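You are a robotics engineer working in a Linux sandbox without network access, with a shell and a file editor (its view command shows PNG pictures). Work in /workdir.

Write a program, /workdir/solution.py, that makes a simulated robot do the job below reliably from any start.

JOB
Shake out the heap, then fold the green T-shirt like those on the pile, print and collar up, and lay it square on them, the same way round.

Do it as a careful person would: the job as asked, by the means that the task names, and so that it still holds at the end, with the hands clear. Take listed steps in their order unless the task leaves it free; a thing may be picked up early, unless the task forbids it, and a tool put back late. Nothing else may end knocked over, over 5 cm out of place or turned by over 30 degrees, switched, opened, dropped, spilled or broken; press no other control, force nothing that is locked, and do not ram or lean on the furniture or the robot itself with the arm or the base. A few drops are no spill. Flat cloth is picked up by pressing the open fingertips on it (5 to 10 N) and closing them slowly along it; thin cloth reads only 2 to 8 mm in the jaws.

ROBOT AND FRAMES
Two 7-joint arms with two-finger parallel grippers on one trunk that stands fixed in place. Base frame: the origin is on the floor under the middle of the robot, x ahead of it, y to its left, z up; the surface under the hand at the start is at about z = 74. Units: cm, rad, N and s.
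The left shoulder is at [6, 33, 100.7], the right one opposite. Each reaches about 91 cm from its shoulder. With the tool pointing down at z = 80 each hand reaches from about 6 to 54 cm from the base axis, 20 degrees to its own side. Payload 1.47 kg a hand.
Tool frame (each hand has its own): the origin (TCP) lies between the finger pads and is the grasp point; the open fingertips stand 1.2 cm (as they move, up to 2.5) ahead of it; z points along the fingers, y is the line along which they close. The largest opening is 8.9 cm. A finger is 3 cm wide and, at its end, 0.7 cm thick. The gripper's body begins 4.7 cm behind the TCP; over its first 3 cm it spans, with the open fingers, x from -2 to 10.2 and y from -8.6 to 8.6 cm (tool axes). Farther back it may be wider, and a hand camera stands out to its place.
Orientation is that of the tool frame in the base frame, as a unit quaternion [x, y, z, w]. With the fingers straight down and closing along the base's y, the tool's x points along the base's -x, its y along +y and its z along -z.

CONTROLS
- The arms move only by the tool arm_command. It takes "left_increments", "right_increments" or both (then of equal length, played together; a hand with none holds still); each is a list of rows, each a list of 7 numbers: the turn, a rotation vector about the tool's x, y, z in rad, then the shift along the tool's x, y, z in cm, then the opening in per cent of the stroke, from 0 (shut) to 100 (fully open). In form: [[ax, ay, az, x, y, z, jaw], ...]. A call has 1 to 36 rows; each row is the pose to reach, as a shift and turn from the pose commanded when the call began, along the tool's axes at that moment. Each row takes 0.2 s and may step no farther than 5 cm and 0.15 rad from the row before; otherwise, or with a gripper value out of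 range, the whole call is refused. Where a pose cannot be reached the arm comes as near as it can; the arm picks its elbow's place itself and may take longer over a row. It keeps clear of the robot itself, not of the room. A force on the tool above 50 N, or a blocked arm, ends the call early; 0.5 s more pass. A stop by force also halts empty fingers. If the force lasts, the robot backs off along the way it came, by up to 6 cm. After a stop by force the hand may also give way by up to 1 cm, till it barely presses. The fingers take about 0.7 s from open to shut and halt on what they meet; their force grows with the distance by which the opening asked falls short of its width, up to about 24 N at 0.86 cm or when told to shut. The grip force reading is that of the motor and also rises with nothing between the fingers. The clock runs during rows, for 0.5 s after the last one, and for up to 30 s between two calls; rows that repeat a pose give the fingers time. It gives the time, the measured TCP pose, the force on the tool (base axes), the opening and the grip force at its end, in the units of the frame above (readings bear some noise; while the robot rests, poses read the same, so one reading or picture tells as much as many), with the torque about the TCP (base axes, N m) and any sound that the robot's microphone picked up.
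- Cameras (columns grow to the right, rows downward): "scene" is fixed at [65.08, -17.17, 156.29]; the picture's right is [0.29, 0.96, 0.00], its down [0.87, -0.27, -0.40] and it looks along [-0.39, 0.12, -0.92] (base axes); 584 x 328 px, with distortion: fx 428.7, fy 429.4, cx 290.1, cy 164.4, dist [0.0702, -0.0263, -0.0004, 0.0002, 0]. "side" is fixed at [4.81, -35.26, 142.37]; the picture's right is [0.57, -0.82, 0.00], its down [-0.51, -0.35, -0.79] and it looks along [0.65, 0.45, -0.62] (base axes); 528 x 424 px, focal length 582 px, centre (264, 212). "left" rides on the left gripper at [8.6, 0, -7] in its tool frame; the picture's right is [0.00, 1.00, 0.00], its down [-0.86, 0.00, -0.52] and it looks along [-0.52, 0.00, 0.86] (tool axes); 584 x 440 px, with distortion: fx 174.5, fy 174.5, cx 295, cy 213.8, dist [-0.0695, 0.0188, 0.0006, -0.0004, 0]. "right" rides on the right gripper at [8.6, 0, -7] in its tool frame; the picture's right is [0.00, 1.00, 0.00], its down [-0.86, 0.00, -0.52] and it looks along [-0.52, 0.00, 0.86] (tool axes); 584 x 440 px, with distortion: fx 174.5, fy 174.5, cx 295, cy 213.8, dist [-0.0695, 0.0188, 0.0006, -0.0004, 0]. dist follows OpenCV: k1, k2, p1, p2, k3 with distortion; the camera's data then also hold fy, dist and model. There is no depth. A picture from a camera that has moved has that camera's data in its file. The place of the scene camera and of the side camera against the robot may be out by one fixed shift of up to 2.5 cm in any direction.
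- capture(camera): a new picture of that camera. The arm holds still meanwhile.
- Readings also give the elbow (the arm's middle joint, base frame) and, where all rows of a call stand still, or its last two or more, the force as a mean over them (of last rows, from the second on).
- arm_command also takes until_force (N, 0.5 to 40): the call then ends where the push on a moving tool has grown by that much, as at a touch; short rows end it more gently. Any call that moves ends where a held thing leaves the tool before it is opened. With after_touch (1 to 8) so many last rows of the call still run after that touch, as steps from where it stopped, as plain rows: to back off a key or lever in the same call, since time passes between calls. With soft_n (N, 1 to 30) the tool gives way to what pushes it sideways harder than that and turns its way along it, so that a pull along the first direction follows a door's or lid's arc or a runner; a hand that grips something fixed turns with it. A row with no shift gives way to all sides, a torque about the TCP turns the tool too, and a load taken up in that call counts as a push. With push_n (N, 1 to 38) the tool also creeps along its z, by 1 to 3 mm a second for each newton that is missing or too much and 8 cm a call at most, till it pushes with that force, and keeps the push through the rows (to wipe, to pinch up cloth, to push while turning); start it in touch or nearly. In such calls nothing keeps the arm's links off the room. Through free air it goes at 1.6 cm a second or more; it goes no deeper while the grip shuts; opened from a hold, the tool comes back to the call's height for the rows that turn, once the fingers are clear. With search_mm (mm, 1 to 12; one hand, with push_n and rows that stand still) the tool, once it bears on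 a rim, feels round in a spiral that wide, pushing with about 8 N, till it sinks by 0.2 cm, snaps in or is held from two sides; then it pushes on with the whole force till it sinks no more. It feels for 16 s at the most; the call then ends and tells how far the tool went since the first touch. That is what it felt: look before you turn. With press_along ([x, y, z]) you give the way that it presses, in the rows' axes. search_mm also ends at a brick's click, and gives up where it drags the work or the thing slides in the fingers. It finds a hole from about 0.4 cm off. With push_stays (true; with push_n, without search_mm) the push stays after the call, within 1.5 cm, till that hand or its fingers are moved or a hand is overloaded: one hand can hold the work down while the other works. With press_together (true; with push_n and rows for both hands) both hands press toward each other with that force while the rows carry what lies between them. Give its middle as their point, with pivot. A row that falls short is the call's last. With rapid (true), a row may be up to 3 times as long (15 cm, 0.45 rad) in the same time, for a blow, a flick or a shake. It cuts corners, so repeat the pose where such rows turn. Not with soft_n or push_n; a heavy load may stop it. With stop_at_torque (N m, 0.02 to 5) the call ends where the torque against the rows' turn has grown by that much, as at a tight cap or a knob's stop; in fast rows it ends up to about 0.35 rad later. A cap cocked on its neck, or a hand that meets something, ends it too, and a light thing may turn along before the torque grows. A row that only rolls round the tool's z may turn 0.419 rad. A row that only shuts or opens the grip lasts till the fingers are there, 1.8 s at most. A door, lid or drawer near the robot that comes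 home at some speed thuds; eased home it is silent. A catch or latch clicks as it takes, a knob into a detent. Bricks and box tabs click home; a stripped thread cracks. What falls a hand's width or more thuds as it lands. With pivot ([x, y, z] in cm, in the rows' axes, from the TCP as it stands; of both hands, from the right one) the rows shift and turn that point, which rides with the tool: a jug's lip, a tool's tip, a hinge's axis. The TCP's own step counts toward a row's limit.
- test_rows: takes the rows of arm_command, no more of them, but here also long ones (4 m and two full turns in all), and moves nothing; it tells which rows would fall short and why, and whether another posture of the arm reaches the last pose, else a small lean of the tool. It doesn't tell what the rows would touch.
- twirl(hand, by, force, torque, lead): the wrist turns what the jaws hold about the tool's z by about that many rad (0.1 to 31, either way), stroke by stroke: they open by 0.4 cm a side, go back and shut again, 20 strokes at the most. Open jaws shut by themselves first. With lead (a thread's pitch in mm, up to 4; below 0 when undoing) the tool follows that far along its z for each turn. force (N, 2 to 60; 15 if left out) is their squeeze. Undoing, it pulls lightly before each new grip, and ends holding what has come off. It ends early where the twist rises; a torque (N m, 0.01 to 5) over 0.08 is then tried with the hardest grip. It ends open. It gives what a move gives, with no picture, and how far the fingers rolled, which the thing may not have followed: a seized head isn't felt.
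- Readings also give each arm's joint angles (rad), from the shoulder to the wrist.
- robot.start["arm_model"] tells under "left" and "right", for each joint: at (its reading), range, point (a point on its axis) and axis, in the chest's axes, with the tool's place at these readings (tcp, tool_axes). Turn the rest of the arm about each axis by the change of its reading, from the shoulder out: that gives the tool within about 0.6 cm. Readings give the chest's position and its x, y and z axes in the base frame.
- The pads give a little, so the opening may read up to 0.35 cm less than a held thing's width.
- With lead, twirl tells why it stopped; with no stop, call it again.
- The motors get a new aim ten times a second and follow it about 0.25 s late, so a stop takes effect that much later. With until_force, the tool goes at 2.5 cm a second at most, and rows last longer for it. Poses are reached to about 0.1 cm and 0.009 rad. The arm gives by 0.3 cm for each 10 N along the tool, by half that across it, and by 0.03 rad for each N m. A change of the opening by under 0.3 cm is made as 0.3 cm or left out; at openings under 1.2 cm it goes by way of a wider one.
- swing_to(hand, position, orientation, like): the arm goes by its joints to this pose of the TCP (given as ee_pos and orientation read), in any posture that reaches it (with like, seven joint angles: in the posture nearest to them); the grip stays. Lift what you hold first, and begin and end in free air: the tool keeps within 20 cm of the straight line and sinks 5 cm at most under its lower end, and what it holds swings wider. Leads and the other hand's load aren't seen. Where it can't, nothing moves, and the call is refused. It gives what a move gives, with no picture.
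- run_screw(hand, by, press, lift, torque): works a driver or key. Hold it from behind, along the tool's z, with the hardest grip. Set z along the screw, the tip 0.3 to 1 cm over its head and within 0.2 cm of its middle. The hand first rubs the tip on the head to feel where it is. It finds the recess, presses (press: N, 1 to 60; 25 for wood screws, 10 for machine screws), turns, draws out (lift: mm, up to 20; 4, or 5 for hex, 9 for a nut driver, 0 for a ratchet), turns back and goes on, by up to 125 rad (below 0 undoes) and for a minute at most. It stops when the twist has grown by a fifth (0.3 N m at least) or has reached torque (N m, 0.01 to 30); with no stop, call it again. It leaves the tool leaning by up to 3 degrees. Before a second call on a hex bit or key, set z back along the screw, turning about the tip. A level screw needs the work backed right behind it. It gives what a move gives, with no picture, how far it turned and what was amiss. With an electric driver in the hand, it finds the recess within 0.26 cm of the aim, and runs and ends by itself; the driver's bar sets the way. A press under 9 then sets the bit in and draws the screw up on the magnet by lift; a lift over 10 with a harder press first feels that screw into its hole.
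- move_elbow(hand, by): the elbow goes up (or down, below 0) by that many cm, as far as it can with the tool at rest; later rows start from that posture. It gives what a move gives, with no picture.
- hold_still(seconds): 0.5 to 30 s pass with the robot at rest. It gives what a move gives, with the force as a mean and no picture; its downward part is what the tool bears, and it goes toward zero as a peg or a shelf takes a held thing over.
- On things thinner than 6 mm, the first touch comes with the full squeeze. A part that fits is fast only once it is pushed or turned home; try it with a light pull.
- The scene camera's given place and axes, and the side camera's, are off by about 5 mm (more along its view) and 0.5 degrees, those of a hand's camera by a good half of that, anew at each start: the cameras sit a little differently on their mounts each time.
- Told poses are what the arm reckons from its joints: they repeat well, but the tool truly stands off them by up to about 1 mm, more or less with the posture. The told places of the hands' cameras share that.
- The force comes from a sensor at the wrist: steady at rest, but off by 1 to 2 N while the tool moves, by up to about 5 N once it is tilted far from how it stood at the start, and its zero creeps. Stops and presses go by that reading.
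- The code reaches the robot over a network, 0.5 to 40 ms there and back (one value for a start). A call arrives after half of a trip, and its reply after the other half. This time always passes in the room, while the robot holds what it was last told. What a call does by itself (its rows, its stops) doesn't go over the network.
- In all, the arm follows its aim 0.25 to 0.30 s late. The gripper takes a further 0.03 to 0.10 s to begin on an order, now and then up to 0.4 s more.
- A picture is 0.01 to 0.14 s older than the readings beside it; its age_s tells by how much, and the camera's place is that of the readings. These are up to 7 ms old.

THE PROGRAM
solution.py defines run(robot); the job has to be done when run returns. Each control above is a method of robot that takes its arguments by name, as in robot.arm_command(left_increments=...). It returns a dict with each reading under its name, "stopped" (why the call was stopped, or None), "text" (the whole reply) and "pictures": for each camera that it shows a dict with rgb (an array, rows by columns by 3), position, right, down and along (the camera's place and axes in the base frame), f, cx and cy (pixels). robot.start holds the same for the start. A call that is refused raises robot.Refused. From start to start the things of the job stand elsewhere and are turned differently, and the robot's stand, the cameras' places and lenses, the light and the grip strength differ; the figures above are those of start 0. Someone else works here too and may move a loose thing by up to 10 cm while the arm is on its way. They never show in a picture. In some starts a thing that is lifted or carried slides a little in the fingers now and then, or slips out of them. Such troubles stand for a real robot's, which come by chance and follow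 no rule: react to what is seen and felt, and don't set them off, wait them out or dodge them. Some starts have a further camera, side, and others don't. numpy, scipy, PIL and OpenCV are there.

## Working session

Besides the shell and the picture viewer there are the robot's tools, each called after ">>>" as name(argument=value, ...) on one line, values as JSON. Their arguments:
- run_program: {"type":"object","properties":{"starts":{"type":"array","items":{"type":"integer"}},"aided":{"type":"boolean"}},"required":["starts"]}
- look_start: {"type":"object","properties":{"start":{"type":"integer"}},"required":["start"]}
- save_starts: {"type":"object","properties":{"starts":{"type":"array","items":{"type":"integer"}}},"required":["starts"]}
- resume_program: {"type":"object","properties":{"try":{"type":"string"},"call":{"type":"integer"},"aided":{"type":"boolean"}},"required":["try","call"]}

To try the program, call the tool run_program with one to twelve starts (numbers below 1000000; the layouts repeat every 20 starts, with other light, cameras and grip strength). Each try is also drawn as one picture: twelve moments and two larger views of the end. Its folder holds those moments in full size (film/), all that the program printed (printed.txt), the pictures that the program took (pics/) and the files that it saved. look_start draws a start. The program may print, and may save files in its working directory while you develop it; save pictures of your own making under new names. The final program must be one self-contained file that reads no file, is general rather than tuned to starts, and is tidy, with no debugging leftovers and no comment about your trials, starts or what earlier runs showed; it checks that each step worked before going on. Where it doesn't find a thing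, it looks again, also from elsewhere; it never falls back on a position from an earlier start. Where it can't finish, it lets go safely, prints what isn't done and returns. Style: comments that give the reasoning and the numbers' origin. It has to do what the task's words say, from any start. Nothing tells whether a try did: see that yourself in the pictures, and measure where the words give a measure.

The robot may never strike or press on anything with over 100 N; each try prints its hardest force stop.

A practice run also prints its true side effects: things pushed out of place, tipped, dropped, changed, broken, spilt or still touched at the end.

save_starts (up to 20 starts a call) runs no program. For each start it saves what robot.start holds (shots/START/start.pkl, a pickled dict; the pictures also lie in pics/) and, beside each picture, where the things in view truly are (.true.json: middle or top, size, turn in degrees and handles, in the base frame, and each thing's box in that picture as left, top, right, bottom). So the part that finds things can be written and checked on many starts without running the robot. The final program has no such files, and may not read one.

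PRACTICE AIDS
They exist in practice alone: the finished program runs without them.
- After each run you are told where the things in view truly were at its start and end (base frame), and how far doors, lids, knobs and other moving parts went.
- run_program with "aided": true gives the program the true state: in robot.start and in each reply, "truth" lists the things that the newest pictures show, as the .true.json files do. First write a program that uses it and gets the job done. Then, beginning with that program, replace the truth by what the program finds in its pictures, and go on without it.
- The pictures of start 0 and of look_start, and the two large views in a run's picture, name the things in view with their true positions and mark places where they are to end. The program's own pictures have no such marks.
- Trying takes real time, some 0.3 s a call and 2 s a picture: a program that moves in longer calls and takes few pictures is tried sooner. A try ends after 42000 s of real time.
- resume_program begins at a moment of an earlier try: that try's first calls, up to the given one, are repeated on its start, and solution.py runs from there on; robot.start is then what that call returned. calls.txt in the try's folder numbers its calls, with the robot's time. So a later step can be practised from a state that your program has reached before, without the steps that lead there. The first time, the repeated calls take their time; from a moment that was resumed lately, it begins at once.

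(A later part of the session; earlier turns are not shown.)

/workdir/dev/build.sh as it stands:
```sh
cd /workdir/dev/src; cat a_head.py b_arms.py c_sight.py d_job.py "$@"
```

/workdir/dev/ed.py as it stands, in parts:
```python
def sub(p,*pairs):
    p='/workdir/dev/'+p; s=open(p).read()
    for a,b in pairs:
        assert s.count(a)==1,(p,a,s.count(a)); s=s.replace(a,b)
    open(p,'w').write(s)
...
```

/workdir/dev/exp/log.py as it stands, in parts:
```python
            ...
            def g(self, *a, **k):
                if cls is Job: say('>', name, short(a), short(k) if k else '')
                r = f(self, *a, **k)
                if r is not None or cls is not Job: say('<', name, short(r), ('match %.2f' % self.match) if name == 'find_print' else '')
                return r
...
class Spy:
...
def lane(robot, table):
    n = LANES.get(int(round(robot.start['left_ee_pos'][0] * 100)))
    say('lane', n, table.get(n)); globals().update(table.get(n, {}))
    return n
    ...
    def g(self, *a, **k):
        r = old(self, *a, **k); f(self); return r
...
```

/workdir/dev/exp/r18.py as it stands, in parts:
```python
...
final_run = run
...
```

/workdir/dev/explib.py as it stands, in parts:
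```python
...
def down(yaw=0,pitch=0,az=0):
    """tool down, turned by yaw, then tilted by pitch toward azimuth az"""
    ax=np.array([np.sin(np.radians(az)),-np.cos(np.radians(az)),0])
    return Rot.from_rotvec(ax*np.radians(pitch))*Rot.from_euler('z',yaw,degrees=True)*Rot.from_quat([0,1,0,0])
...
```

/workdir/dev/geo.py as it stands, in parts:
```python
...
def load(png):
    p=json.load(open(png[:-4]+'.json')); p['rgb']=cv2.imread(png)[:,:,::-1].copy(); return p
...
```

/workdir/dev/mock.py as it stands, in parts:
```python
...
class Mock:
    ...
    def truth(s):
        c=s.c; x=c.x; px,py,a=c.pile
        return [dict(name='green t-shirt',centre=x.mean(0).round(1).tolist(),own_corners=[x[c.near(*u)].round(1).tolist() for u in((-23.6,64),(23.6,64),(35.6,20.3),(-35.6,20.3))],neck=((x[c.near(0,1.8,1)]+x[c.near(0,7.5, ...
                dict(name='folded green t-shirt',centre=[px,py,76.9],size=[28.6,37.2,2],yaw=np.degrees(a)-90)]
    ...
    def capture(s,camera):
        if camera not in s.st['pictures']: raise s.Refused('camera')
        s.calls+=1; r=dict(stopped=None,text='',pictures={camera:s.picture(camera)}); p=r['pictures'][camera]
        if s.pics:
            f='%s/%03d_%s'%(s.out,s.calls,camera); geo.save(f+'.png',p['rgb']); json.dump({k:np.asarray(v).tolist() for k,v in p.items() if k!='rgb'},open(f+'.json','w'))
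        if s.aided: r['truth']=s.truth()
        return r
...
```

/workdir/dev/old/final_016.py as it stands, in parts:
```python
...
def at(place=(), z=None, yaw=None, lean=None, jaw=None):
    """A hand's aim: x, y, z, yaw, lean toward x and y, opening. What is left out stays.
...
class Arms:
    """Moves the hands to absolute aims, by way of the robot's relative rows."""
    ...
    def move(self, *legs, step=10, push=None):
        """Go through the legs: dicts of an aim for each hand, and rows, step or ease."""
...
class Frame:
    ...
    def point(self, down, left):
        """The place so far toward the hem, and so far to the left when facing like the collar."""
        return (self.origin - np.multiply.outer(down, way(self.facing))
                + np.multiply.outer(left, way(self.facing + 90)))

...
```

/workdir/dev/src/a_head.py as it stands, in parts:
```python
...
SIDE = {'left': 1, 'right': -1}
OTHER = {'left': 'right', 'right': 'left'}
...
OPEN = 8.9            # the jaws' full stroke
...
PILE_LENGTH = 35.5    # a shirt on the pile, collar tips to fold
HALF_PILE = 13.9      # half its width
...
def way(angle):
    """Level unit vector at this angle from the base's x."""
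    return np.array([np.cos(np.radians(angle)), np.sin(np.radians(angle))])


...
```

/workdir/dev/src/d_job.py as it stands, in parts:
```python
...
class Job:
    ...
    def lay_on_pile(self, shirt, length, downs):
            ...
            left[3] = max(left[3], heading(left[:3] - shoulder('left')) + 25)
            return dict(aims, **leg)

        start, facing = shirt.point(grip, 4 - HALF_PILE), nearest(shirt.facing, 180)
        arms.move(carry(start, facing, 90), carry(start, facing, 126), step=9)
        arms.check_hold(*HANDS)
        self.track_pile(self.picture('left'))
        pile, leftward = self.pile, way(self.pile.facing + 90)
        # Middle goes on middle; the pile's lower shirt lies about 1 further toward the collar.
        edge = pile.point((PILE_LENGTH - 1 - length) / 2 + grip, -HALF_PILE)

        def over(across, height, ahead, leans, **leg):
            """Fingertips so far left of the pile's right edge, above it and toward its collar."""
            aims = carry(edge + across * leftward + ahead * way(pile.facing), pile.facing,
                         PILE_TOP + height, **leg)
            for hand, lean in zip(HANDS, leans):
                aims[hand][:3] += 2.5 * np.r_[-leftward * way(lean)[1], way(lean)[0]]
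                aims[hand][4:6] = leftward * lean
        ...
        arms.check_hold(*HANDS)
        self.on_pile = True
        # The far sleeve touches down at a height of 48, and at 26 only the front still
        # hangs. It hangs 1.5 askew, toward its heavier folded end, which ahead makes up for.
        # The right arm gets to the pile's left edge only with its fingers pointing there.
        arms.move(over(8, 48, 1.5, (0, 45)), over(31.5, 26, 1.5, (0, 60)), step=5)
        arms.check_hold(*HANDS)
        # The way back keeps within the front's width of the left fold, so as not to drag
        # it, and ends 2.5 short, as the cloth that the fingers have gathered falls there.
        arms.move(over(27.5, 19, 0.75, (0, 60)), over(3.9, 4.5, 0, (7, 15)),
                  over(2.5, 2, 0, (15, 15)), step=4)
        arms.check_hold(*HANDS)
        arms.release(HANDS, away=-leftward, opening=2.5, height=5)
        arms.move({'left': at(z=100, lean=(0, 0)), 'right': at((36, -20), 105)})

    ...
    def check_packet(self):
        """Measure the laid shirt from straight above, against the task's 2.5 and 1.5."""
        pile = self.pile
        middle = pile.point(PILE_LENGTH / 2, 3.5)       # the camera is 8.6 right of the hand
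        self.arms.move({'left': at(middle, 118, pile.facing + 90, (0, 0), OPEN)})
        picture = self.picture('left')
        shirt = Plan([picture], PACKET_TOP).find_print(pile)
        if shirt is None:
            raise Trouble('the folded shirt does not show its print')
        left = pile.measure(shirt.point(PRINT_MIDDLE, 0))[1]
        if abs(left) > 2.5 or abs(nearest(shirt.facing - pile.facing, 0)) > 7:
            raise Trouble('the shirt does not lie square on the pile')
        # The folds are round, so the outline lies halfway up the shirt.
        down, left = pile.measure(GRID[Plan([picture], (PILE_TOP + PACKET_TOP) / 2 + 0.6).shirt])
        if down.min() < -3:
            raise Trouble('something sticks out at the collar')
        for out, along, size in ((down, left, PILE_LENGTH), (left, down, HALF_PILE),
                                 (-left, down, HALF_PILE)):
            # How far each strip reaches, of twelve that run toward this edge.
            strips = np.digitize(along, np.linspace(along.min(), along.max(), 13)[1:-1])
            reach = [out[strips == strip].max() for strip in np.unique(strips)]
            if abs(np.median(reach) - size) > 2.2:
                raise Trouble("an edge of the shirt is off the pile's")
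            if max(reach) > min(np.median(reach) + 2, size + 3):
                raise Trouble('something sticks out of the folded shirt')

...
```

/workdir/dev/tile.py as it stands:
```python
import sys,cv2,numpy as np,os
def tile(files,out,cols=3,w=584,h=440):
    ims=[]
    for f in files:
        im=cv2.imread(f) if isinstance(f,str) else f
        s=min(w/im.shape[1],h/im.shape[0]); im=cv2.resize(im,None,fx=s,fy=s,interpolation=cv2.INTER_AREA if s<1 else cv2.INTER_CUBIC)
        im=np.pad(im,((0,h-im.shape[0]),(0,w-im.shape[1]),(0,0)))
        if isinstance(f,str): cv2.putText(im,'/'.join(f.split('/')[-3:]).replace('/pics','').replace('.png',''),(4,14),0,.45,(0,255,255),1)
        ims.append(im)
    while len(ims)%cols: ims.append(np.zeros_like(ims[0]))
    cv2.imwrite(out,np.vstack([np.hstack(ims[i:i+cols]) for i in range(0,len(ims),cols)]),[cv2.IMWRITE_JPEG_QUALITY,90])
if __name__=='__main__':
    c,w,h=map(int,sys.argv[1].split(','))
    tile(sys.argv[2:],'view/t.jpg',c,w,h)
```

```bash
cd /workdir; cp dev/old/final_016.py solution.py; cat > dev/truecorn.py <<'EOF'
import json,sys,numpy as np
for run in sys.argv[1:]:
    d=json.load(open('/workdir/runs/%s/end.json'%run)); ts=d['left']+d['scene']
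    s=[t for t in ts if t['name']=='green t-shirt'][0]
    ps=sorted([t for t in ts if t['name'].startswith('folded')],key=lambda t:-t['centre'][2]); p=ps[0]
    a=np.radians(p['yaw']+90); f=np.array([np.cos(a),np.sin(a)]); l=np.array([-f[1],f[0]])
    rel=lambda q:np.array([(np.array(q[:2])-p['centre'][:2])@f,(np.array(q[:2])-p['centre'][:2])@l])
    c=sorted([rel(q) for q in s['corners']],key=lambda r:(r[0]>0,r[1]>0))
    print(run,p['size'],'foldR %5.1f %5.1f foldL %5.1f %5.1f shR %5.1f %5.1f shL %5.1f %5.1f'%tuple(np.ravel(c)),'neck %5.1f %4.1f'%tuple(rel(s['neck'])),'cen %4.1f %4.1f'%tuple(rel(s['centre'])),'top',s['top_z'],'low %4.1f %4.1f'%tuple(rel(ps[-1]['centre'])))
EOF
python3 dev/truecorn.py 018_start{112..119}; python3 dev/last.py 018_start{112..119}
```

```text
018_start112 [28.6, 37.2, 2.0] foldR -18.6 -12.5 foldL -19.2  13.0 shR  14.4 -12.7 shL  14.3  14.7 neck  16.3  0.7 cen -2.7  0.8 top 81.0 low  1.7  0.3
018_start113 [28.6, 37.2, 2.0] foldR -17.8 -12.1 foldL -18.2  13.3 shR  14.8 -12.0 shL  15.2  14.5 neck  16.6  1.7 cen -1.6  1.5 top 81.1 low  1.7 -0.2
018_start114 [28.6, 37.2, 2.0] foldR -17.6 -12.2 foldL -18.5  12.5 shR  14.6 -11.7 shL  14.5  15.7 neck  16.6  1.7 cen -1.7  1.1 top 81.2 low  1.7  0.4
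018_start115 [28.6, 37.2, 2.0] foldR -17.4 -12.2 foldL -18.7  13.7 shR  14.4 -13.1 shL  15.2  14.4 neck  16.5  1.6 cen -2.2  1.2 top 81.2 low  1.7  0.5
018_start116 [28.6, 37.2, 2.0] foldR -18.7 -11.8 foldL -17.0  12.5 shR  14.2 -13.6 shL  14.4  15.0 neck  16.3  1.0 cen -1.6  0.8 top 81.5 low  1.5  1.0
018_start117 [28.6, 37.2, 2.0] foldR -17.2 -12.5 foldL -17.5  14.2 shR  16.2 -13.1 shL  15.8  14.9 neck  17.7  0.6 cen -1.1  1.0 top 81.1 low  1.6  0.8
018_start118 [28.6, 37.2, 2.0] foldR -18.0 -11.8 foldL -17.9  13.4 shR  13.8 -12.9 shL  14.8  15.5 neck  16.6  1.6 cen -1.6  1.4 top 81.0 low  1.7 -0.0
018_start119 [28.6, 37.2, 2.0] foldR -18.7 -12.1 foldL -18.4  13.2 shR  14.0 -14.5 shL  15.0  14.7 neck  16.4  0.2 cen -2.3  0.7 top 81.2 low  1.5  0.7
018_start112 print down-0.5 left+0.8 turn+0.1 top 0.1 | fold +0.6 +0.7 +1.3 max+1.6 | L +1.2 +1.1 +1.1 max+1.5 | R -1.3 -1.3 -1.3 max-1.0
018_start113 print down-1.1 left+1.0 turn+0.6 top -0.7 | fold -0.2 -0.3 +0.2 max+0.2 | L +1.4 +1.5 +1.3 max+2.0 | R -0.5 -0.9 -1.0 max-0.5
018_start114 print down-2.2 left+0.8 turn+1.8 top -1.3 | fold -1.3 -1.3 -0.2 max-0.2 | L +1.1 +0.9 -0.3 max+1.5 | R -0.6 -0.9 -0.8 max-0.6
018_start115 print down-1.7 left+0.3 turn+2.1 top -1.0 | fold -0.9 -0.6 +0.5 max+0.7 | L +0.3 +0.7 +0.7 max+1.0 | R -0.1 -0.5 -0.5 max-0.1
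018_start116 print down-1.0 left+0.7 turn+0.6 top -0.6 | fold +0.0 -0.7 -0.7 max+0.1 | L +0.8 +0.6 -0.2 max+1.0 | R -0.2 -0.3 -0.5 max-0.0
018_start117 print down-2.8 left-0.4 turn+0.4 top -2.5 | fold -1.6 -1.6 -1.0 max-0.9 | L +0.2 +0.2 +0.4 max+0.5 | R +0.6 +0.3 +0.3 max+0.6
018_start118 print down-1.2 left+0.4 turn+0.9 top -1.1 | fold -0.1 -0.6 -0.6 max-0.0 | L +0.8 +0.8 +0.9 max+1.3 | R +0.4 +0.1 -0.1 max+0.4
018_start119 print down-0.7 left+0.6 turn-0.4 top -0.3 | fold +0.3 +0.2 +0.6 max+0.6 | L +1.1 +1.1 +1.0 max+1.4 | R +0.1 -0.4 -0.3 max+0.1
```

View /workdir/view/t.jpg

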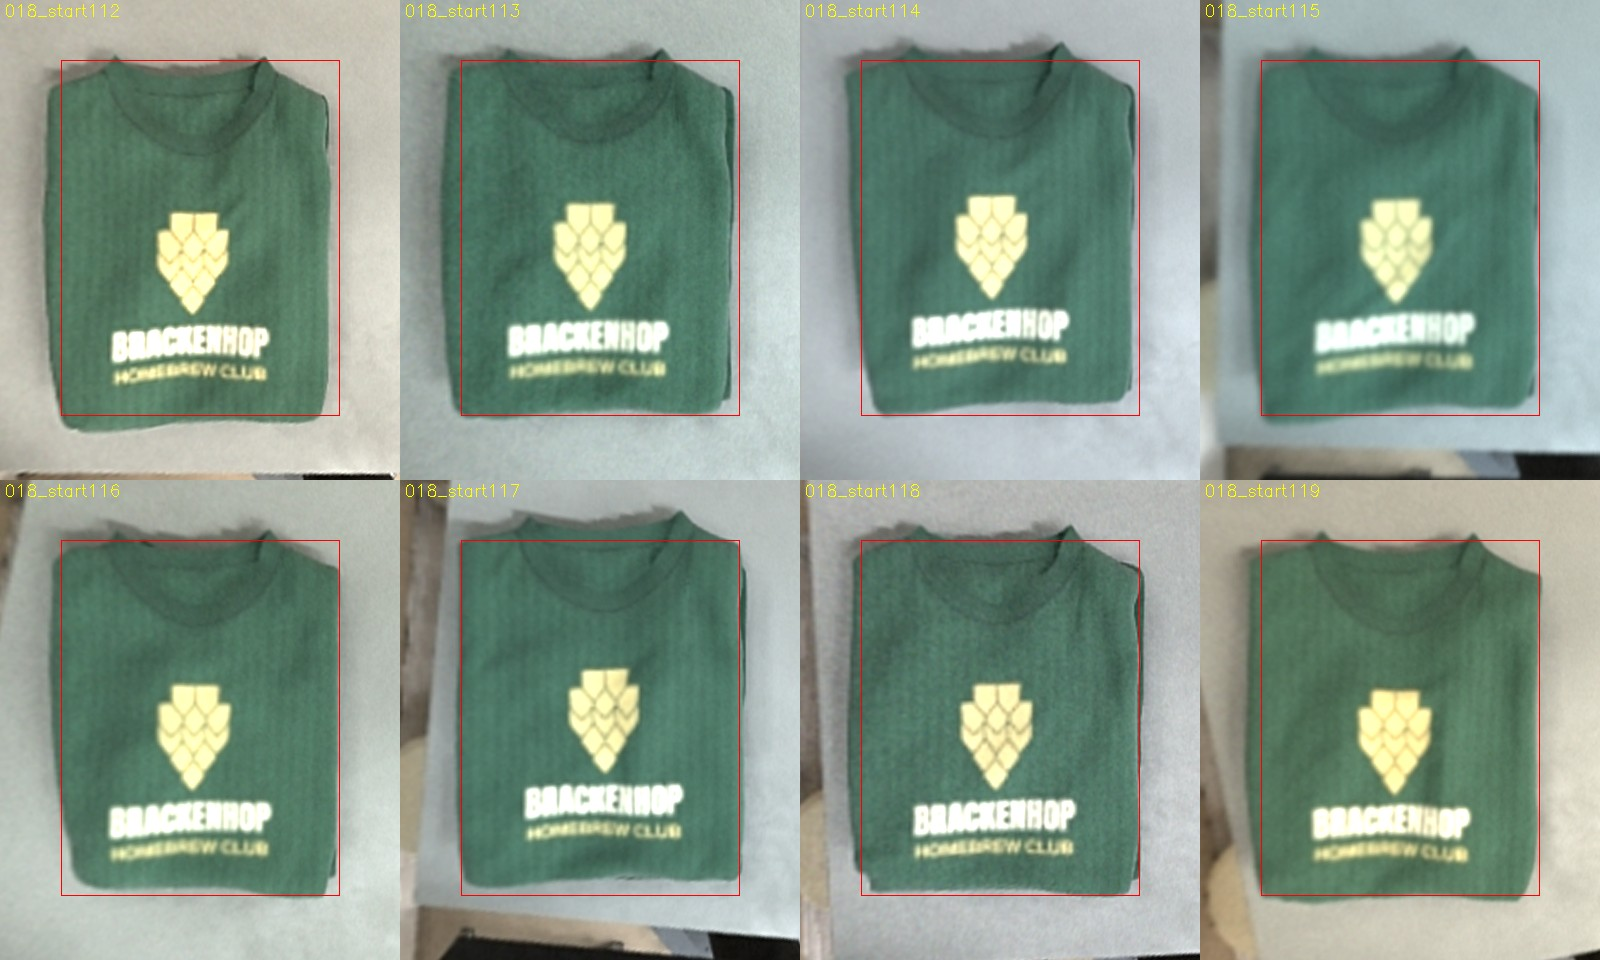

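```bash
cd /workdir/dev; cat ed.py; cat exp/inject.py; cat exp/r13.py; cat sl2.sh; grep -n "PILE_LENGTH - 1\|PILE_TOP = \|over(" src/*.py
```

```text
def sub(p,*pairs):
    p='/workdir/dev/'+p; s=open(p).read()
    for a,b in pairs:
        assert s.count(a)==1,(p,a,s.count(a)); s=s.replace(a,b)
    open(p,'w').write(s)
def cut(p,a,b,new):
    p='/workdir/dev/'+p; s=open(p).read(); i=s.index(a); j=s.index(b,i) if b else len(s); open(p,'w').write(s[:i]+new+s[j:])

LAYOUTS = {0: [51.6, 26.1, -82.0], 1: [44.9, 28.5, -82.0], 2: [51.8, 29.1, -97.0], 3: [53.6, 26.8, -101.0], 4: [47.5, 26.4, -101.0], 5: [50.2, 27.5, -89.0], 6: [47.9, 25.8, -85.0], 7: [50.3, 31.0, -91.0], 8: [45.5, 24.8, -78.0], 9: [49.2, 26.7, -98.0], 10: [48.3, 27.7, -96.0], 11: [46.7, 28.8, -89.0], 12: [49.5, 25.5, -90.0], 13: [52.5, 24.3, -95.0], 14: [52.4, 26.1, -90.0], 15: [47.2, 28.3, -89.0], 16: [55.5, 24.8, -78.0], 17: [46.6, 29.1, -85.0], 18: [50.6, 28.1, -93.0], 19: [52.9, 27.7, -102.0]}
def lane(robot, table):
    tops = [t for t in robot.start['truth'] if t['name'].startswith('folded')]
    c = max(tops, key=lambda t: t['centre'][2])
    n = min(LAYOUTS, key=lambda k: np.linalg.norm(np.subtract(LAYOUTS[k], [*c['centre'][:2], c['yaw']]) * [1, 1, .3]))
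    say('lane', n, table.get(n)); globals().update(table.get(n, {}))
    return n
def inject(stage, nth, hands):
    """before the nth move of that stage (first time only) those hands lose the cloth"""
    old, state = getattr(Job, stage), dict(done=False)
    def g(self, *a, **k):
        if state['done']: return old(self, *a, **k)
        arms, count = self.arms, [0]
        def move(*legs, **kw):
            count[0] += 1
            if count[0] == nth:
                state['done'] = True; say('INJECT', stage, hands)
                Arms.move(arms, dict({h: at(jaw=4) for h in hands}, rows=5))
                if all(h in hands for h in arms.holding()): Arms.move(arms, dict({h: at() for h in hands}, rows=3))
                Arms.move(arms, dict({h: at(jaw=0) for h in hands}, rows=2))
            return Arms.move(arms, *legs, **kw)
        arms.move = move
        try: return old(self, *a, **k)
        finally: del arms.move
    setattr(Job, stage, g)
def fail_once(stage):
    old, state = getattr(Job, stage), dict(done=False)
    def g(self, *a, **k):
        r = old(self, *a, **k)
        if not state['done']:
            state['done'] = True; raise Trouble('injected after ' + stage)
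        return r
    setattr(Job, stage, g)
def blind_once():
    old, init, state = Job.take_trailing, Plan.__init__, dict(done=False)
    def blind(self, *a, **k):
        init(self, *a, **k)
        if self.pale is not None and a[1] < 76: self.pale = self.pale * 0
    def g(self, *a, **k):
        if not state['done']: Plan.__init__ = blind
        state['done'] = True
        try: return old(self, *a, **k)
        finally: Plan.__init__ = init
    Job.take_trailing = g
class Enough(Exception): pass
def stop_after(name):
    def f(job): raise Enough(name)
    after(name, f)
def cap(limit):
    old = Spy.arm_command
    def g(s, **k):
        if s.t > limit: raise Enough('time')
        return old(s, **k)
    Spy.arm_command = g
def run(robot):
    n = lane(robot, {8: dict(SHEAR=0), 1: dict(SHEAR=1.5), 3: dict(SHEAR=3), 4: dict(SHEAR=3), 7: dict(SHEAR=1.5), 16: dict(SHEAR=1.5)})
    if n == 8: inject('lay_on_pile', 4, ['left'])
    if n == 1: inject('lay_by_sleeves', 2, HANDS)
    if n == 3: inject('fold_hem_under', 2, ['left'])
    if n == 4: blind_once()
    if n == 7: inject('shake_and_spread', 2, ['right'])
    if n == 16: fail_once('check_packet')
    spied(robot)
# compact log: bash dev/sl2.sh RUN [from-regex] [to-regex]
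python3 - "$@" <<'PY'
import sys,re
L=open('/workdir/runs/%s/log.txt'%sys.argv[1]).read().split('\n'); a=int(sys.argv[2]) if len(sys.argv)>2 else 0; b=int(sys.argv[3]) if len(sys.argv)>3 else 9999; n=0; lastT=None
for l in L:
    m=re.match(r'  (\d+) ',l)
    if m: n=int(m.group(1))
    if not a<=n<=b or ' cap ' in l or l.startswith('  File') or l.startswith('    ') and 'T[' not in l and '!!' not in l: continue
    if re.match(r'> (spread|fold |lay_diagonal|take_sleeves|pinch)',l) or not l.strip(): continue
    if ' go ' in l and not re.search(r'w0\.',l) and ' q[' not in l: continue
    if 'T[' in l:
        v=[round(float(x)) for x in re.findall(r'-?\d+\.?\d*',l)]
        if v==lastT: continue
        lastT=v; l='      hR%d,%d,%d hL%d,%d,%d sL%d,%d,%d sR%d,%d,%d n%d,%d,%d'%tuple(v[:15]) if len(v)>=15 else l
    l=re.sub(r' dt[\d.]+ real\d+','',l); l=re.sub(r'(-?\d+\.\d+)(?=[ \]])',lambda m:m.group(1),l)
    print(l[:200])
PY
src/a_head.py:42:PILE_TOP = 77.1       # height of its print
src/d_job.py:417:        edge = pile.point((PILE_LENGTH - 1 - length) / 2 + grip, -HALF_PILE)
src/d_job.py:419:        def over(across, height, ahead, leans, **leg):
src/d_job.py:431:                  over(2, 52, 1.5, (0, 35), ease=True), over(2, 52, 1.5, (0, 35), rows=3), step=9)
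src/d_job.py:437:        arms.move(over(8, 48, 1.5, (0, 45)), over(31.5, 26, 1.5, (0, 60)), step=5)
src/d_job.py:441:        arms.move(over(27.5, 19, 0.75, (0, 60)), over(3.9, 4.5, 0, (7, 15)),
src/d_job.py:442:                  over(2.5, 2, 0, (15, 15)), step=4)
```

```bash
cd /workdir/dev; python3 - <<'EOF'
from ed import sub
sub('src/a_head.py',
 ("PILE_TOP = 77.1       # height of its print\n",
  "PILE_TOP = 77.1       # height of its print\nSTAGGER = 1.7         # the shirt below it lies this much further toward the collar\n"))
sub('src/d_job.py',
 ("        # Middle goes on middle; the pile's lower shirt lies about 1 further toward the collar.\n"
  "        edge = pile.point((PILE_LENGTH - 1 - length) / 2 + grip, -HALF_PILE)\n",
  "        # The shirt's middle goes halfway between the middles of the pile's two.\n"
  "        edge = pile.point((PILE_LENGTH - STAGGER - length) / 2 + grip, -HALF_PILE)\n"),
 ("over(2, 52, 1.5, (0, 35), ease=True), over(2, 52, 1.5, (0, 35), rows=3), step=9)",
  "over(1.5, 52, 1.5, (0, 35), ease=True), over(1.5, 52, 1.5, (0, 35), rows=3),\n                  step=9)"),
 ("over(8, 48, 1.5, (0, 45)), over(31.5, 26, 1.5, (0, 60))", "over(7.5, 48, 1.5, (0, 45)), over(31, 26, 1.5, (0, 60))"),
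 ("and ends 2.5 short,", "and ends 2 short,"),
 ("over(27.5, 19, 0.75, (0, 60)), over(3.9, 4.5, 0, (7, 15)),\n                  over(2.5, 2, 0, (15, 15))",
  "over(27, 19, 0.75, (0, 60)), over(3.4, 4.5, 0, (7, 15)),\n                  over(2, 2, 0, (15, 15))"),
 ("        if down.min() < -3:\n", "        down += STAGGER / 2\n        if down.min() < -3:\n"))
EOF
cat > exp/r19.py <<'EOF'
import json
def scramble(spy, truth, hand, offset, top, to, turn, drop, circle):
    A = Arms(spy); c = np.array([t for t in truth if t['name'] == 'green t-shirt'][0]['centre'][:2]) + offset
    yaw = 90 * SIDE[hand] - turn / 2
    A.move({OTHER[hand]: at((38, 32 * SIDE[OTHER[hand]]), 118), hand: at(c, 106, yaw, (0, 0), 6)})
    A.move({hand: at(c, 80)}, step=5)
    A.move({hand: at(jaw=0), 'rows': 2})
    A.move({hand: at(c, top)}, {hand: at(to, top, yaw + turn / 2), 'ease': True}, {hand: at(), 'rows': 3})
    A.move(*[{hand: at(np.add(to, circle * way(360 * p * 1.3)), top + (drop - top) * p, yaw + turn / 2 * (1 + p))} for p in np.linspace(.1, 1, 10)], step=6)
    A.move({hand: at(jaw=OPEN), 'rows': 5}); A.move({hand: at(z=max(drop + 10, 108))})
    A.move({'left': at((38, 12), 108, 0, (0, 0), OPEN), 'right': at((42, -28), 107, 0, (0, 0), OPEN)})
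    for cam in spy.cams: say('SCRAMBLED', spy.n + 1, spy.truth(spy.capture(cam)))
    spy.start = A.last
def run(robot):
    table = {0: ('right', (0, 0), 118, (50, -12), 120, 84, 0), 2: ('left', (4, -3), 136, (56, -6), 0, 86, 5),
             4: ('right', (-4, 2), 108, (48, -18), -120, 84, 0), 5: ('right', (-3, -4), 134, (54, -10), 60, 122, 0),
             6: ('left', (3, 4), 140, (52, -8), 100, 84, 7), 7: ('right', (0, 4), 100, (58, -10), 140, 88, 0),
             9: ('left', (2, -5), 128, (46, -6), -90, 100, 3), 13: ('right', (-6, -2), 138, (58, -16), 0, 85, 4)}
    n = lane(robot, {}); cap(335)
    spy = Spy(robot); t0 = time.time()
    try:
        scramble(spy, robot.start['truth'], *table[n]); final_run(spy)
    except Exception as e: say(traceback.format_exc()); print('CRASH', repr(e)[:200])
    out = {camera: [t for t in spy.capture(camera).get('truth') or [] if 't-shirt' in t['name']] for camera in ('left', 'scene')}
    json.dump(out, open('end.json', 'w'))
    print('sim %.0f real %.0f' % (spy.t, time.time() - t0))
EOF
cd /workdir; bash dev/build.sh > /tmp/cand.py; diff /tmp/cand.py dev/old/final_016.py; awk 'length>100' /tmp/cand.py; timeout 500 python3 dev/kin2.py "(3,8,16)" 2>&1 | tail -24; sed -n 1,200p dev/mock.py | head -90
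```

```text
43d42
< STAGGER = 1.7         # the shirt below it lies this much further toward the collar
959,960c958,959
<         # The shirt's middle goes halfway between the middles of the pile's two.
<         edge = pile.point((PILE_LENGTH - STAGGER - length) / 2 + grip, -HALF_PILE)
---
>         # Middle goes on middle; the pile's lower shirt lies about 1 further toward the collar.
>         edge = pile.point((PILE_LENGTH - 1 - length) / 2 + grip, -HALF_PILE)
974,975c973
<                   over(1.5, 52, 1.5, (0, 35), ease=True), over(1.5, 52, 1.5, (0, 35), rows=3),
<                   step=9)
---
>                   over(2, 52, 1.5, (0, 35), ease=True), over(2, 52, 1.5, (0, 35), rows=3), step=9)
981c979
<         arms.move(over(7.5, 48, 1.5, (0, 45)), over(31, 26, 1.5, (0, 60)), step=5)
---
>         arms.move(over(8, 48, 1.5, (0, 45)), over(31.5, 26, 1.5, (0, 60)), step=5)
984,986c982,984
<         # it, and ends 2 short, as the cloth that the fingers have gathered falls there.
<         arms.move(over(27, 19, 0.75, (0, 60)), over(3.4, 4.5, 0, (7, 15)),
<                   over(2, 2, 0, (15, 15)), step=4)
---
>         # it, and ends 2.5 short, as the cloth that the fingers have gathered falls there.
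>         arms.move(over(27.5, 19, 0.75, (0, 60)), over(3.9, 4.5, 0, (7, 15)),
>                   over(2.5, 2, 0, (15, 15)), step=4)
1017d1014
<         down += STAGGER / 2
3 0 left 
3 0 right 
3 1 left 1:arms 4-4 1.3 | 2:arms 4-4 1.3
3 1 right 1:arms 4-4 1.3 | 2:arms 4-4 1.3
3 2 left 
3 2 right 
3 3 left 1:arms 13-8 1.0 | 2:arms 13-8 -0.0
3 3 right 1:arms 13-8 1.0 | 2:arms 13-8 -0.0
8 0 left 
8 0 right 
8 1 left 
8 1 right 
8 2 left 
8 2 right 
8 3 left 
8 3 right 
16 0 left 
16 0 right 
16 1 left 
16 1 right 
16 2 left 
16 2 right 
16 3 left 
16 3 right 
"""Rehearsal robot around cloth.py"""
import numpy as np, cv2, pickle, json, os, time
from scipy.spatial.transform import Rotation as Rot, Slerp
from cloth import Cloth
import render, geo
from arm import Arm, spheres
HANDS=('left','right'); LAY=json.load(open('/workdir/dev/layouts.json'))
tipd=lambda w:float(np.interp(w,[0,2,3,4,5,6,7,8.9],[2.47,2.56,2.54,2.47,2.35,2.15,1.9,1.24]))
class Hand: pass
class Mock:
    class Refused(Exception): pass
    def __init__(s,n,out,aided=True,init=None,pics=True,**kw):
        s.st=st=pickle.load(open('/workdir/shots/%d/start.pkl'%(n%20),'rb')); s.rs=np.random.RandomState(n); s.aided=aided; s.out=out; s.pics=pics; os.makedirs(out,exist_ok=True)
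        s.c=c=Cloth(**kw); x,y,yaw=LAY[str(n%20)]; c.pile=(x,y,np.radians(yaw+90)); c.set_boxes(); s.t=0.; s.H={}; s.film=[]; s.warn=[]; s.calls=0; s.kine=False; s.slip=0.
        for h in HANDS:
            a=s.H[h]=Hand(); a.p=np.array(st[h+'_ee_pos'],float); a.R=Rot.from_quat(st[h+'_orientation']); a.aim=(a.p.copy(),a.R); a.f=(a.p.copy(),a.R); a.w=a.wa=8.88
            a.arm=Arm(h); a.arm.q=np.array(st[h+'_joint angles']); a.ids=None; a.pinch=None; a.layers=0; a.P=a.arm.fk(a.arm.q)[2]
        s.cast=s.rs.uniform(.85,1.15,3)*s.rs.uniform(.8,1.2); s.rays={}
        (init or (lambda m:m.heap(n)))(s)
        s.start=dict(s.reading(),arm_model=st['arm_model'],pictures={k:s.picture(k) for k in st['pictures']})
    def heap(s,n):
        f='/workdir/dev/heaps/%d.npy'%(n%12); c=s.c
        if not os.path.exists(f):
            rs=np.random.RandomState(n%12); pile=c.pile; c.pile=None; c.set_boxes(); c.flat((85,-15),np.pi,rs.rand()<.5); i=rs.randint(c.n); ids=np.where(np.linalg.norm(c.UV-c.UV[i],axis=1)<1.7)[0]; p0=c.x[ids]; m=p0.mean(0)
            for k in range(400):
                t=k*.02; g=np.array([54,-10,150.]); u=min(t/2,1); p=m+(g-m)*u*u*(3-2*u)
                if t>3.5: p=g+[5*np.sin(3*(t-3.5)+n)*min(t-3.5,1),5*np.sin(4.1*(t-3.5)),-min((t-3.5)*22,68)]
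                c.step((ids,p0-m+p) if t<7 else None)
            os.makedirs(os.path.dirname(f),exist_ok=True); np.save(f,c.X); c.pile=pile; c.set_boxes()
        X=np.load(f); a=s.rs.uniform(0,7); X[:,:2]=(X[:,:2]-X[:,:2].mean(0))@np.array([[np.cos(a),np.sin(a)],[-np.sin(a),np.cos(a)]])+[4,-10]; c.X[:]=X; c.V[:]=0
        c.X[:,1]-=max(0,c.x[:,1].max()-(c.pile[1]-18))
    def note(s,*a):
        m=' '.join(map(str,a)); s.warn.append('t%.1f '%s.t+m); print('   !! t%.1f'%s.t,m,flush=True)
    def floor(s,p):
        x,y,a=s.c.pile; d=p[:2]-[x,y]; u=d@[np.cos(a),np.sin(a)]; v=d@[-np.sin(a),np.cos(a)]
        return 77.5 if abs(u)<17.8 and abs(v)<13.9 else 74.
    def contact(s,a):
        M=a.R.as_matrix(); T=[a.p+M@[x,y*(a.w/2+.3),tipd(a.w)] for x in(-1.5,1.5) for y in(-1,1)]
        return min(t[2]-s.floor(t) for t in T)
    def tick(s):
        ids=[];tg=[]; c=s.c
        for h,a in s.H.items():
            k=.155; lerp=lambda A,B:(A[0]+(B[0]-A[0])*k,A[1]*Rot.from_rotvec((A[1].inv()*B[1]).as_rotvec()*k))
            a.f=lerp(a.f,a.aim); a.p,a.R=lerp((a.p,a.R),a.f); w0=a.w; a.w=max(a.w+np.clip(a.wa-a.w,-.25,.25),a.layers*.12 if a.wa<.3 else 0)
            if getattr(a,'push',False):
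                dz=-np.clip(s.contact(a)-.15,-.1,.06); a.p=a.p+[0,0,dz]; a.f=(a.f[0]+[0,0,dz],a.f[1]); a.off+=dz; a.aim=(a.aim[0]+[0,0,dz],a.aim[1])
            if s.kine: a.layers=4*(a.wa<.3); continue
            if a.ids is not None and a.w>w0+1e-6 and a.w>a.layers*.12+.6: a.ids=a.pinch=None; a.layers=0; c.still=0
            if a.ids is None and a.w<w0-1e-6 and a.wa<w0:
                L=a.R.inv().apply(c.x-a.p); T=tipd(w0); low=s.contact(a)<.6
                if low:
                    z=a.R.as_matrix()[:,2]; e=np.cross(a.R.as_matrix()[:,1],[0,0,1.]); e/=np.linalg.norm(e); tip=a.p+z*T; g=np.cross([0,0,1.],e); g*=np.sign(g@a.R.as_matrix()[:,1])
                    d=c.x-tip; u,v=d@e,d@g; m=(np.abs(u)<1.6)&(np.abs(v)<w0/2+.5)&(d[:,2]<4)
                    if (m&(np.abs(v)>w0/2-2.2)).sum()>=2: a.ids=np.where(m)[0]; a.pinch=(u[m],v[m],d[m,2],w0/2+.5,e,g,c.x[m,2]-np.array([s.floor(p) for p in c.x[m]])); a.mode='table'
                elif a.w<3.5 or ((np.abs(L[:,0])<1.6)&(np.abs(np.abs(L[:,1])-w0/2)<.4)&(L[:,2]<T)&(L[:,2]>-2)).any() or a.w<1:
                    m=(np.abs(L[:,0])<1.7)&(np.abs(L[:,1])<w0/2+.3)&(L[:,2]<T+.3)&(L[:,2]>-3)
                    if m.sum()>=1 and a.wa<w0: a.ids=np.where(m)[0]; a.pinch=(L[m],w0/2+.3); a.mode='air'
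                if a.ids is not None:
                    a.layers=max(1,len(a.ids)/(3.2 if a.mode=='air' else 5)); a.loc=None
                    U=c.UV[a.ids]; s.grips=getattr(s,'grips',[])+[(round(s.t,1),h,a.mode,len(U),U.mean(0).round(1).tolist(),float(np.ptp(U,axis=0).max().round(1)))]; print('   grip',s.grips[-1],flush=True)
            if a.ids is not None:
                if a.loc is None or a.w<w0-1e-6:
                    if a.mode=='table':
                        u,v,dz,W,e,g,hz=a.pinch; k=min(1,max(a.w,.9)/2/(W-.5)); tip=a.p+a.R.as_matrix()[:,2]*tipd(a.w); r=np.sqrt(1-k*k); hz=np.minimum(hz,1.5)
                        top=v[np.argmin(np.abs(v))]; one=(v.min()>-W+2.2)|(v.max()<W-2.2)
                        rise=(W-np.abs(v))*r*.9
                        P=tip+u[:,None]*e+(v*k+np.sign(v)*np.minimum(np.abs(v),1)*hz*r*.6)[:,None]*g; P[:,2]+=dz+rise
                        a.loc=a.R.inv().apply(P-a.p)
                    else:
                        L,W=a.pinch; a.loc=L.copy(); k=max(a.w/2,.5); a.loc[:,1]=np.clip(L[:,1],-k,k) if np.ptp(L[:,1])>2*k+9 else (L[:,1]-L[:,1].mean())*min(1,2*k/(np.ptp(L[:,1])+1e-6))+np.clip(L[:,1].mean(),-k+.5,k-.5)
                ids.append(a.ids); tg.append(a.p+a.R.apply(a.loc))
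        if not s.kine: c.step((np.concatenate(ids),np.vstack(tg)) if ids else None)
        s.t+=.02
    def check(s,poses):
        S={}; short=None
        for h,a in s.H.items():
            p,R=poses.get(h,a.aim)
            if h in poses:
                q,ep,er,P=a.arm.ik(p,R.as_matrix())
                if ep>.3 or er>.03: short='%s out of reach by %.1f cm %.2f rad at %s q %s'%(h,ep,er,p.round(0),q.round(1))
                a.arm.q=q; a.P=P
                if max(abs(q[4]),abs(q[6]))>2.8: s.near[h+' j5/j7 limit']=min(3.05-max(abs(q[4]),abs(q[6])),s.near.get(h+' j5/j7 limit',9))
                if q[5]<-1.4: s.near[h+' j6']=min(q[5],s.near.get(h+' j6',9))
            X=S[h]=spheres(p,R.as_matrix(),a.P,a.w); B=X[2:]
            for name,gap in (('table',np.where(B[:,0]>19,B[:,2]-B[:,3]-74,9).min()),('wall',min((95.5-B[:,0]-B[:,3]).min(),(56-B[:,1]-B[:,3]).min())),
                ('bottles',(np.linalg.norm(X[:,:3]-np.clip(X[:,:3],[29.5,-79,74],[34.5,-54,91]),axis=1)-X[:,3]).min()),('glasses',(np.linalg.norm(X[:,:3]-np.clip(X[:,:3],[27,-79,74],[45,-54,82]),axis=1)-X[:,3]).min()),
                ('trunk',(np.linalg.norm(X[:12,:3]-np.clip(X[:12,:3],[-8,-8,60],[8,8,150]),axis=1)-X[:12,3]).min())):
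                if gap<.5: s.near[h+' '+name]=min(gap,s.near.get(h+' '+name,9))
        D=np.linalg.norm(S['left'][:,None,:3]-S['right'][None,:,:3],axis=2)-S['left'][:,None,3]-S['right'][None,:,3]
        k='arms %d-%d'%np.unravel_index(D.argmin(),D.shape)
```

```bash
cd /workdir; bash dev/build.sh ../exp/log.py ../exp/inject.py ../exp/r19.py > solution.py; python3 - <<'EOF'
# dry run of the wrapper's own part on the kinematic mock
import sys,os; sys.path.insert(0,'/workdir/dev'); os.makedirs('/tmp/dry',exist_ok=True); os.chdir('/tmp/dry')
src=open('/workdir/solution.py').read(); g={}; exec(src,g)
import mock, numpy as np
table = {0: ('right', (0, 0), 118, (50, -12), 120, 84, 0), 2: ('left', (4, -3), 136, (56, -6), 0, 86, 5),
             4: ('right', (-4, 2), 108, (48, -18), -120, 84, 0), 5: ('right', (-3, -4), 134, (54, -10), 60, 122, 0),
             6: ('left', (3, 4), 140, (52, -8), 100, 84, 7), 7: ('right', (0, 4), 100, (58, -10), 140, 88, 0),
             9: ('left', (2, -5), 128, (46, -6), -90, 100, 3), 13: ('right', (-6, -2), 138, (58, -16), 0, 85, 4)}
for n in table:
    m=mock.Mock(n,'/tmp/dry/o',init=lambda m:None); m.kine=True
    spy=g['Spy'](m); spy.film=False; spy.cams=[]
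    g['scramble'](spy,[dict(name='green t-shirt',centre=[54,-6,78])],*table[n]); print(n,'ok',round(m.t,1),m.warn[:3]); g['Job'](spy)
EOF
```

```text
   !! t2.2 near left j5/j7 limit -0.1
   !! t14.6 near left j5/j7 limit 0.1
   !! t14.6 near right j5/j7 limit 0.0
0 ok 14.6 ['t2.2 near left j5/j7 limit -0.1', 't14.6 near left j5/j7 limit 0.1', 't14.6 near right j5/j7 limit 0.0']
   !! t1.6 near right j5/j7 limit -0.1
   !! t16.8 near right j5/j7 limit -0.0
2 ok 16.8 ['t1.6 near right j5/j7 limit -0.1', 't16.8 near right j5/j7 limit -0.0']
   !! t1.2 near left j5/j7 limit -0.1
   !! t14.4 near left j5/j7 limit 0.0
   !! t14.4 near right j5/j7 limit 0.0
4 ok 14.4 ['t1.2 near left j5/j7 limit -0.1', 't14.4 near left j5/j7 limit 0.0', 't14.4 near right j5/j7 limit 0.0']
   !! t1.8 near left j5/j7 limit -0.1
   !! t14.2 near left j5/j7 limit 0.1
   !! t14.2 near right j5/j7 limit 0.0
5 ok 14.2 ['t1.8 near left j5/j7 limit -0.1', 't14.2 near left j5/j7 limit 0.1', 't14.2 near right j5/j7 limit 0.0']
   !! t1.2 near right j5/j7 limit -0.1
   !! t17.4 near right j5/j7 limit -0.0
6 ok 17.4 ['t1.2 near right j5/j7 limit -0.1', 't17.4 near right j5/j7 limit -0.0']
   !! t2.2 near left j5/j7 limit -0.1
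   !! t14.2 near left j5/j7 limit 0.1
   !! t14.2 near right j5/j7 limit 0.0
7 ok 14.2 ['t2.2 near left j5/j7 limit -0.1', 't14.2 near left j5/j7 limit 0.1', 't14.2 near right j5/j7 limit 0.0']
   !! t2.0 near right j5/j7 limit -0.1
   !! t14.0 near right j5/j7 limit -0.0
9 ok 14.0 ['t2.0 near right j5/j7 limit -0.1', 't14.0 near right j5/j7 limit -0.0']
   !! t1.6 near left j5/j7 limit -0.1
   !! t17.0 near left j5/j7 limit 0.1
   !! t17.0 near right j5/j7 limit 0.0
13 ok 17.0 ['t1.6 near left j5/j7 limit -0.1', 't17.0 near left j5/j7 limit 0.1', 't17.0 near right j5/j7 limit 0.0']
```

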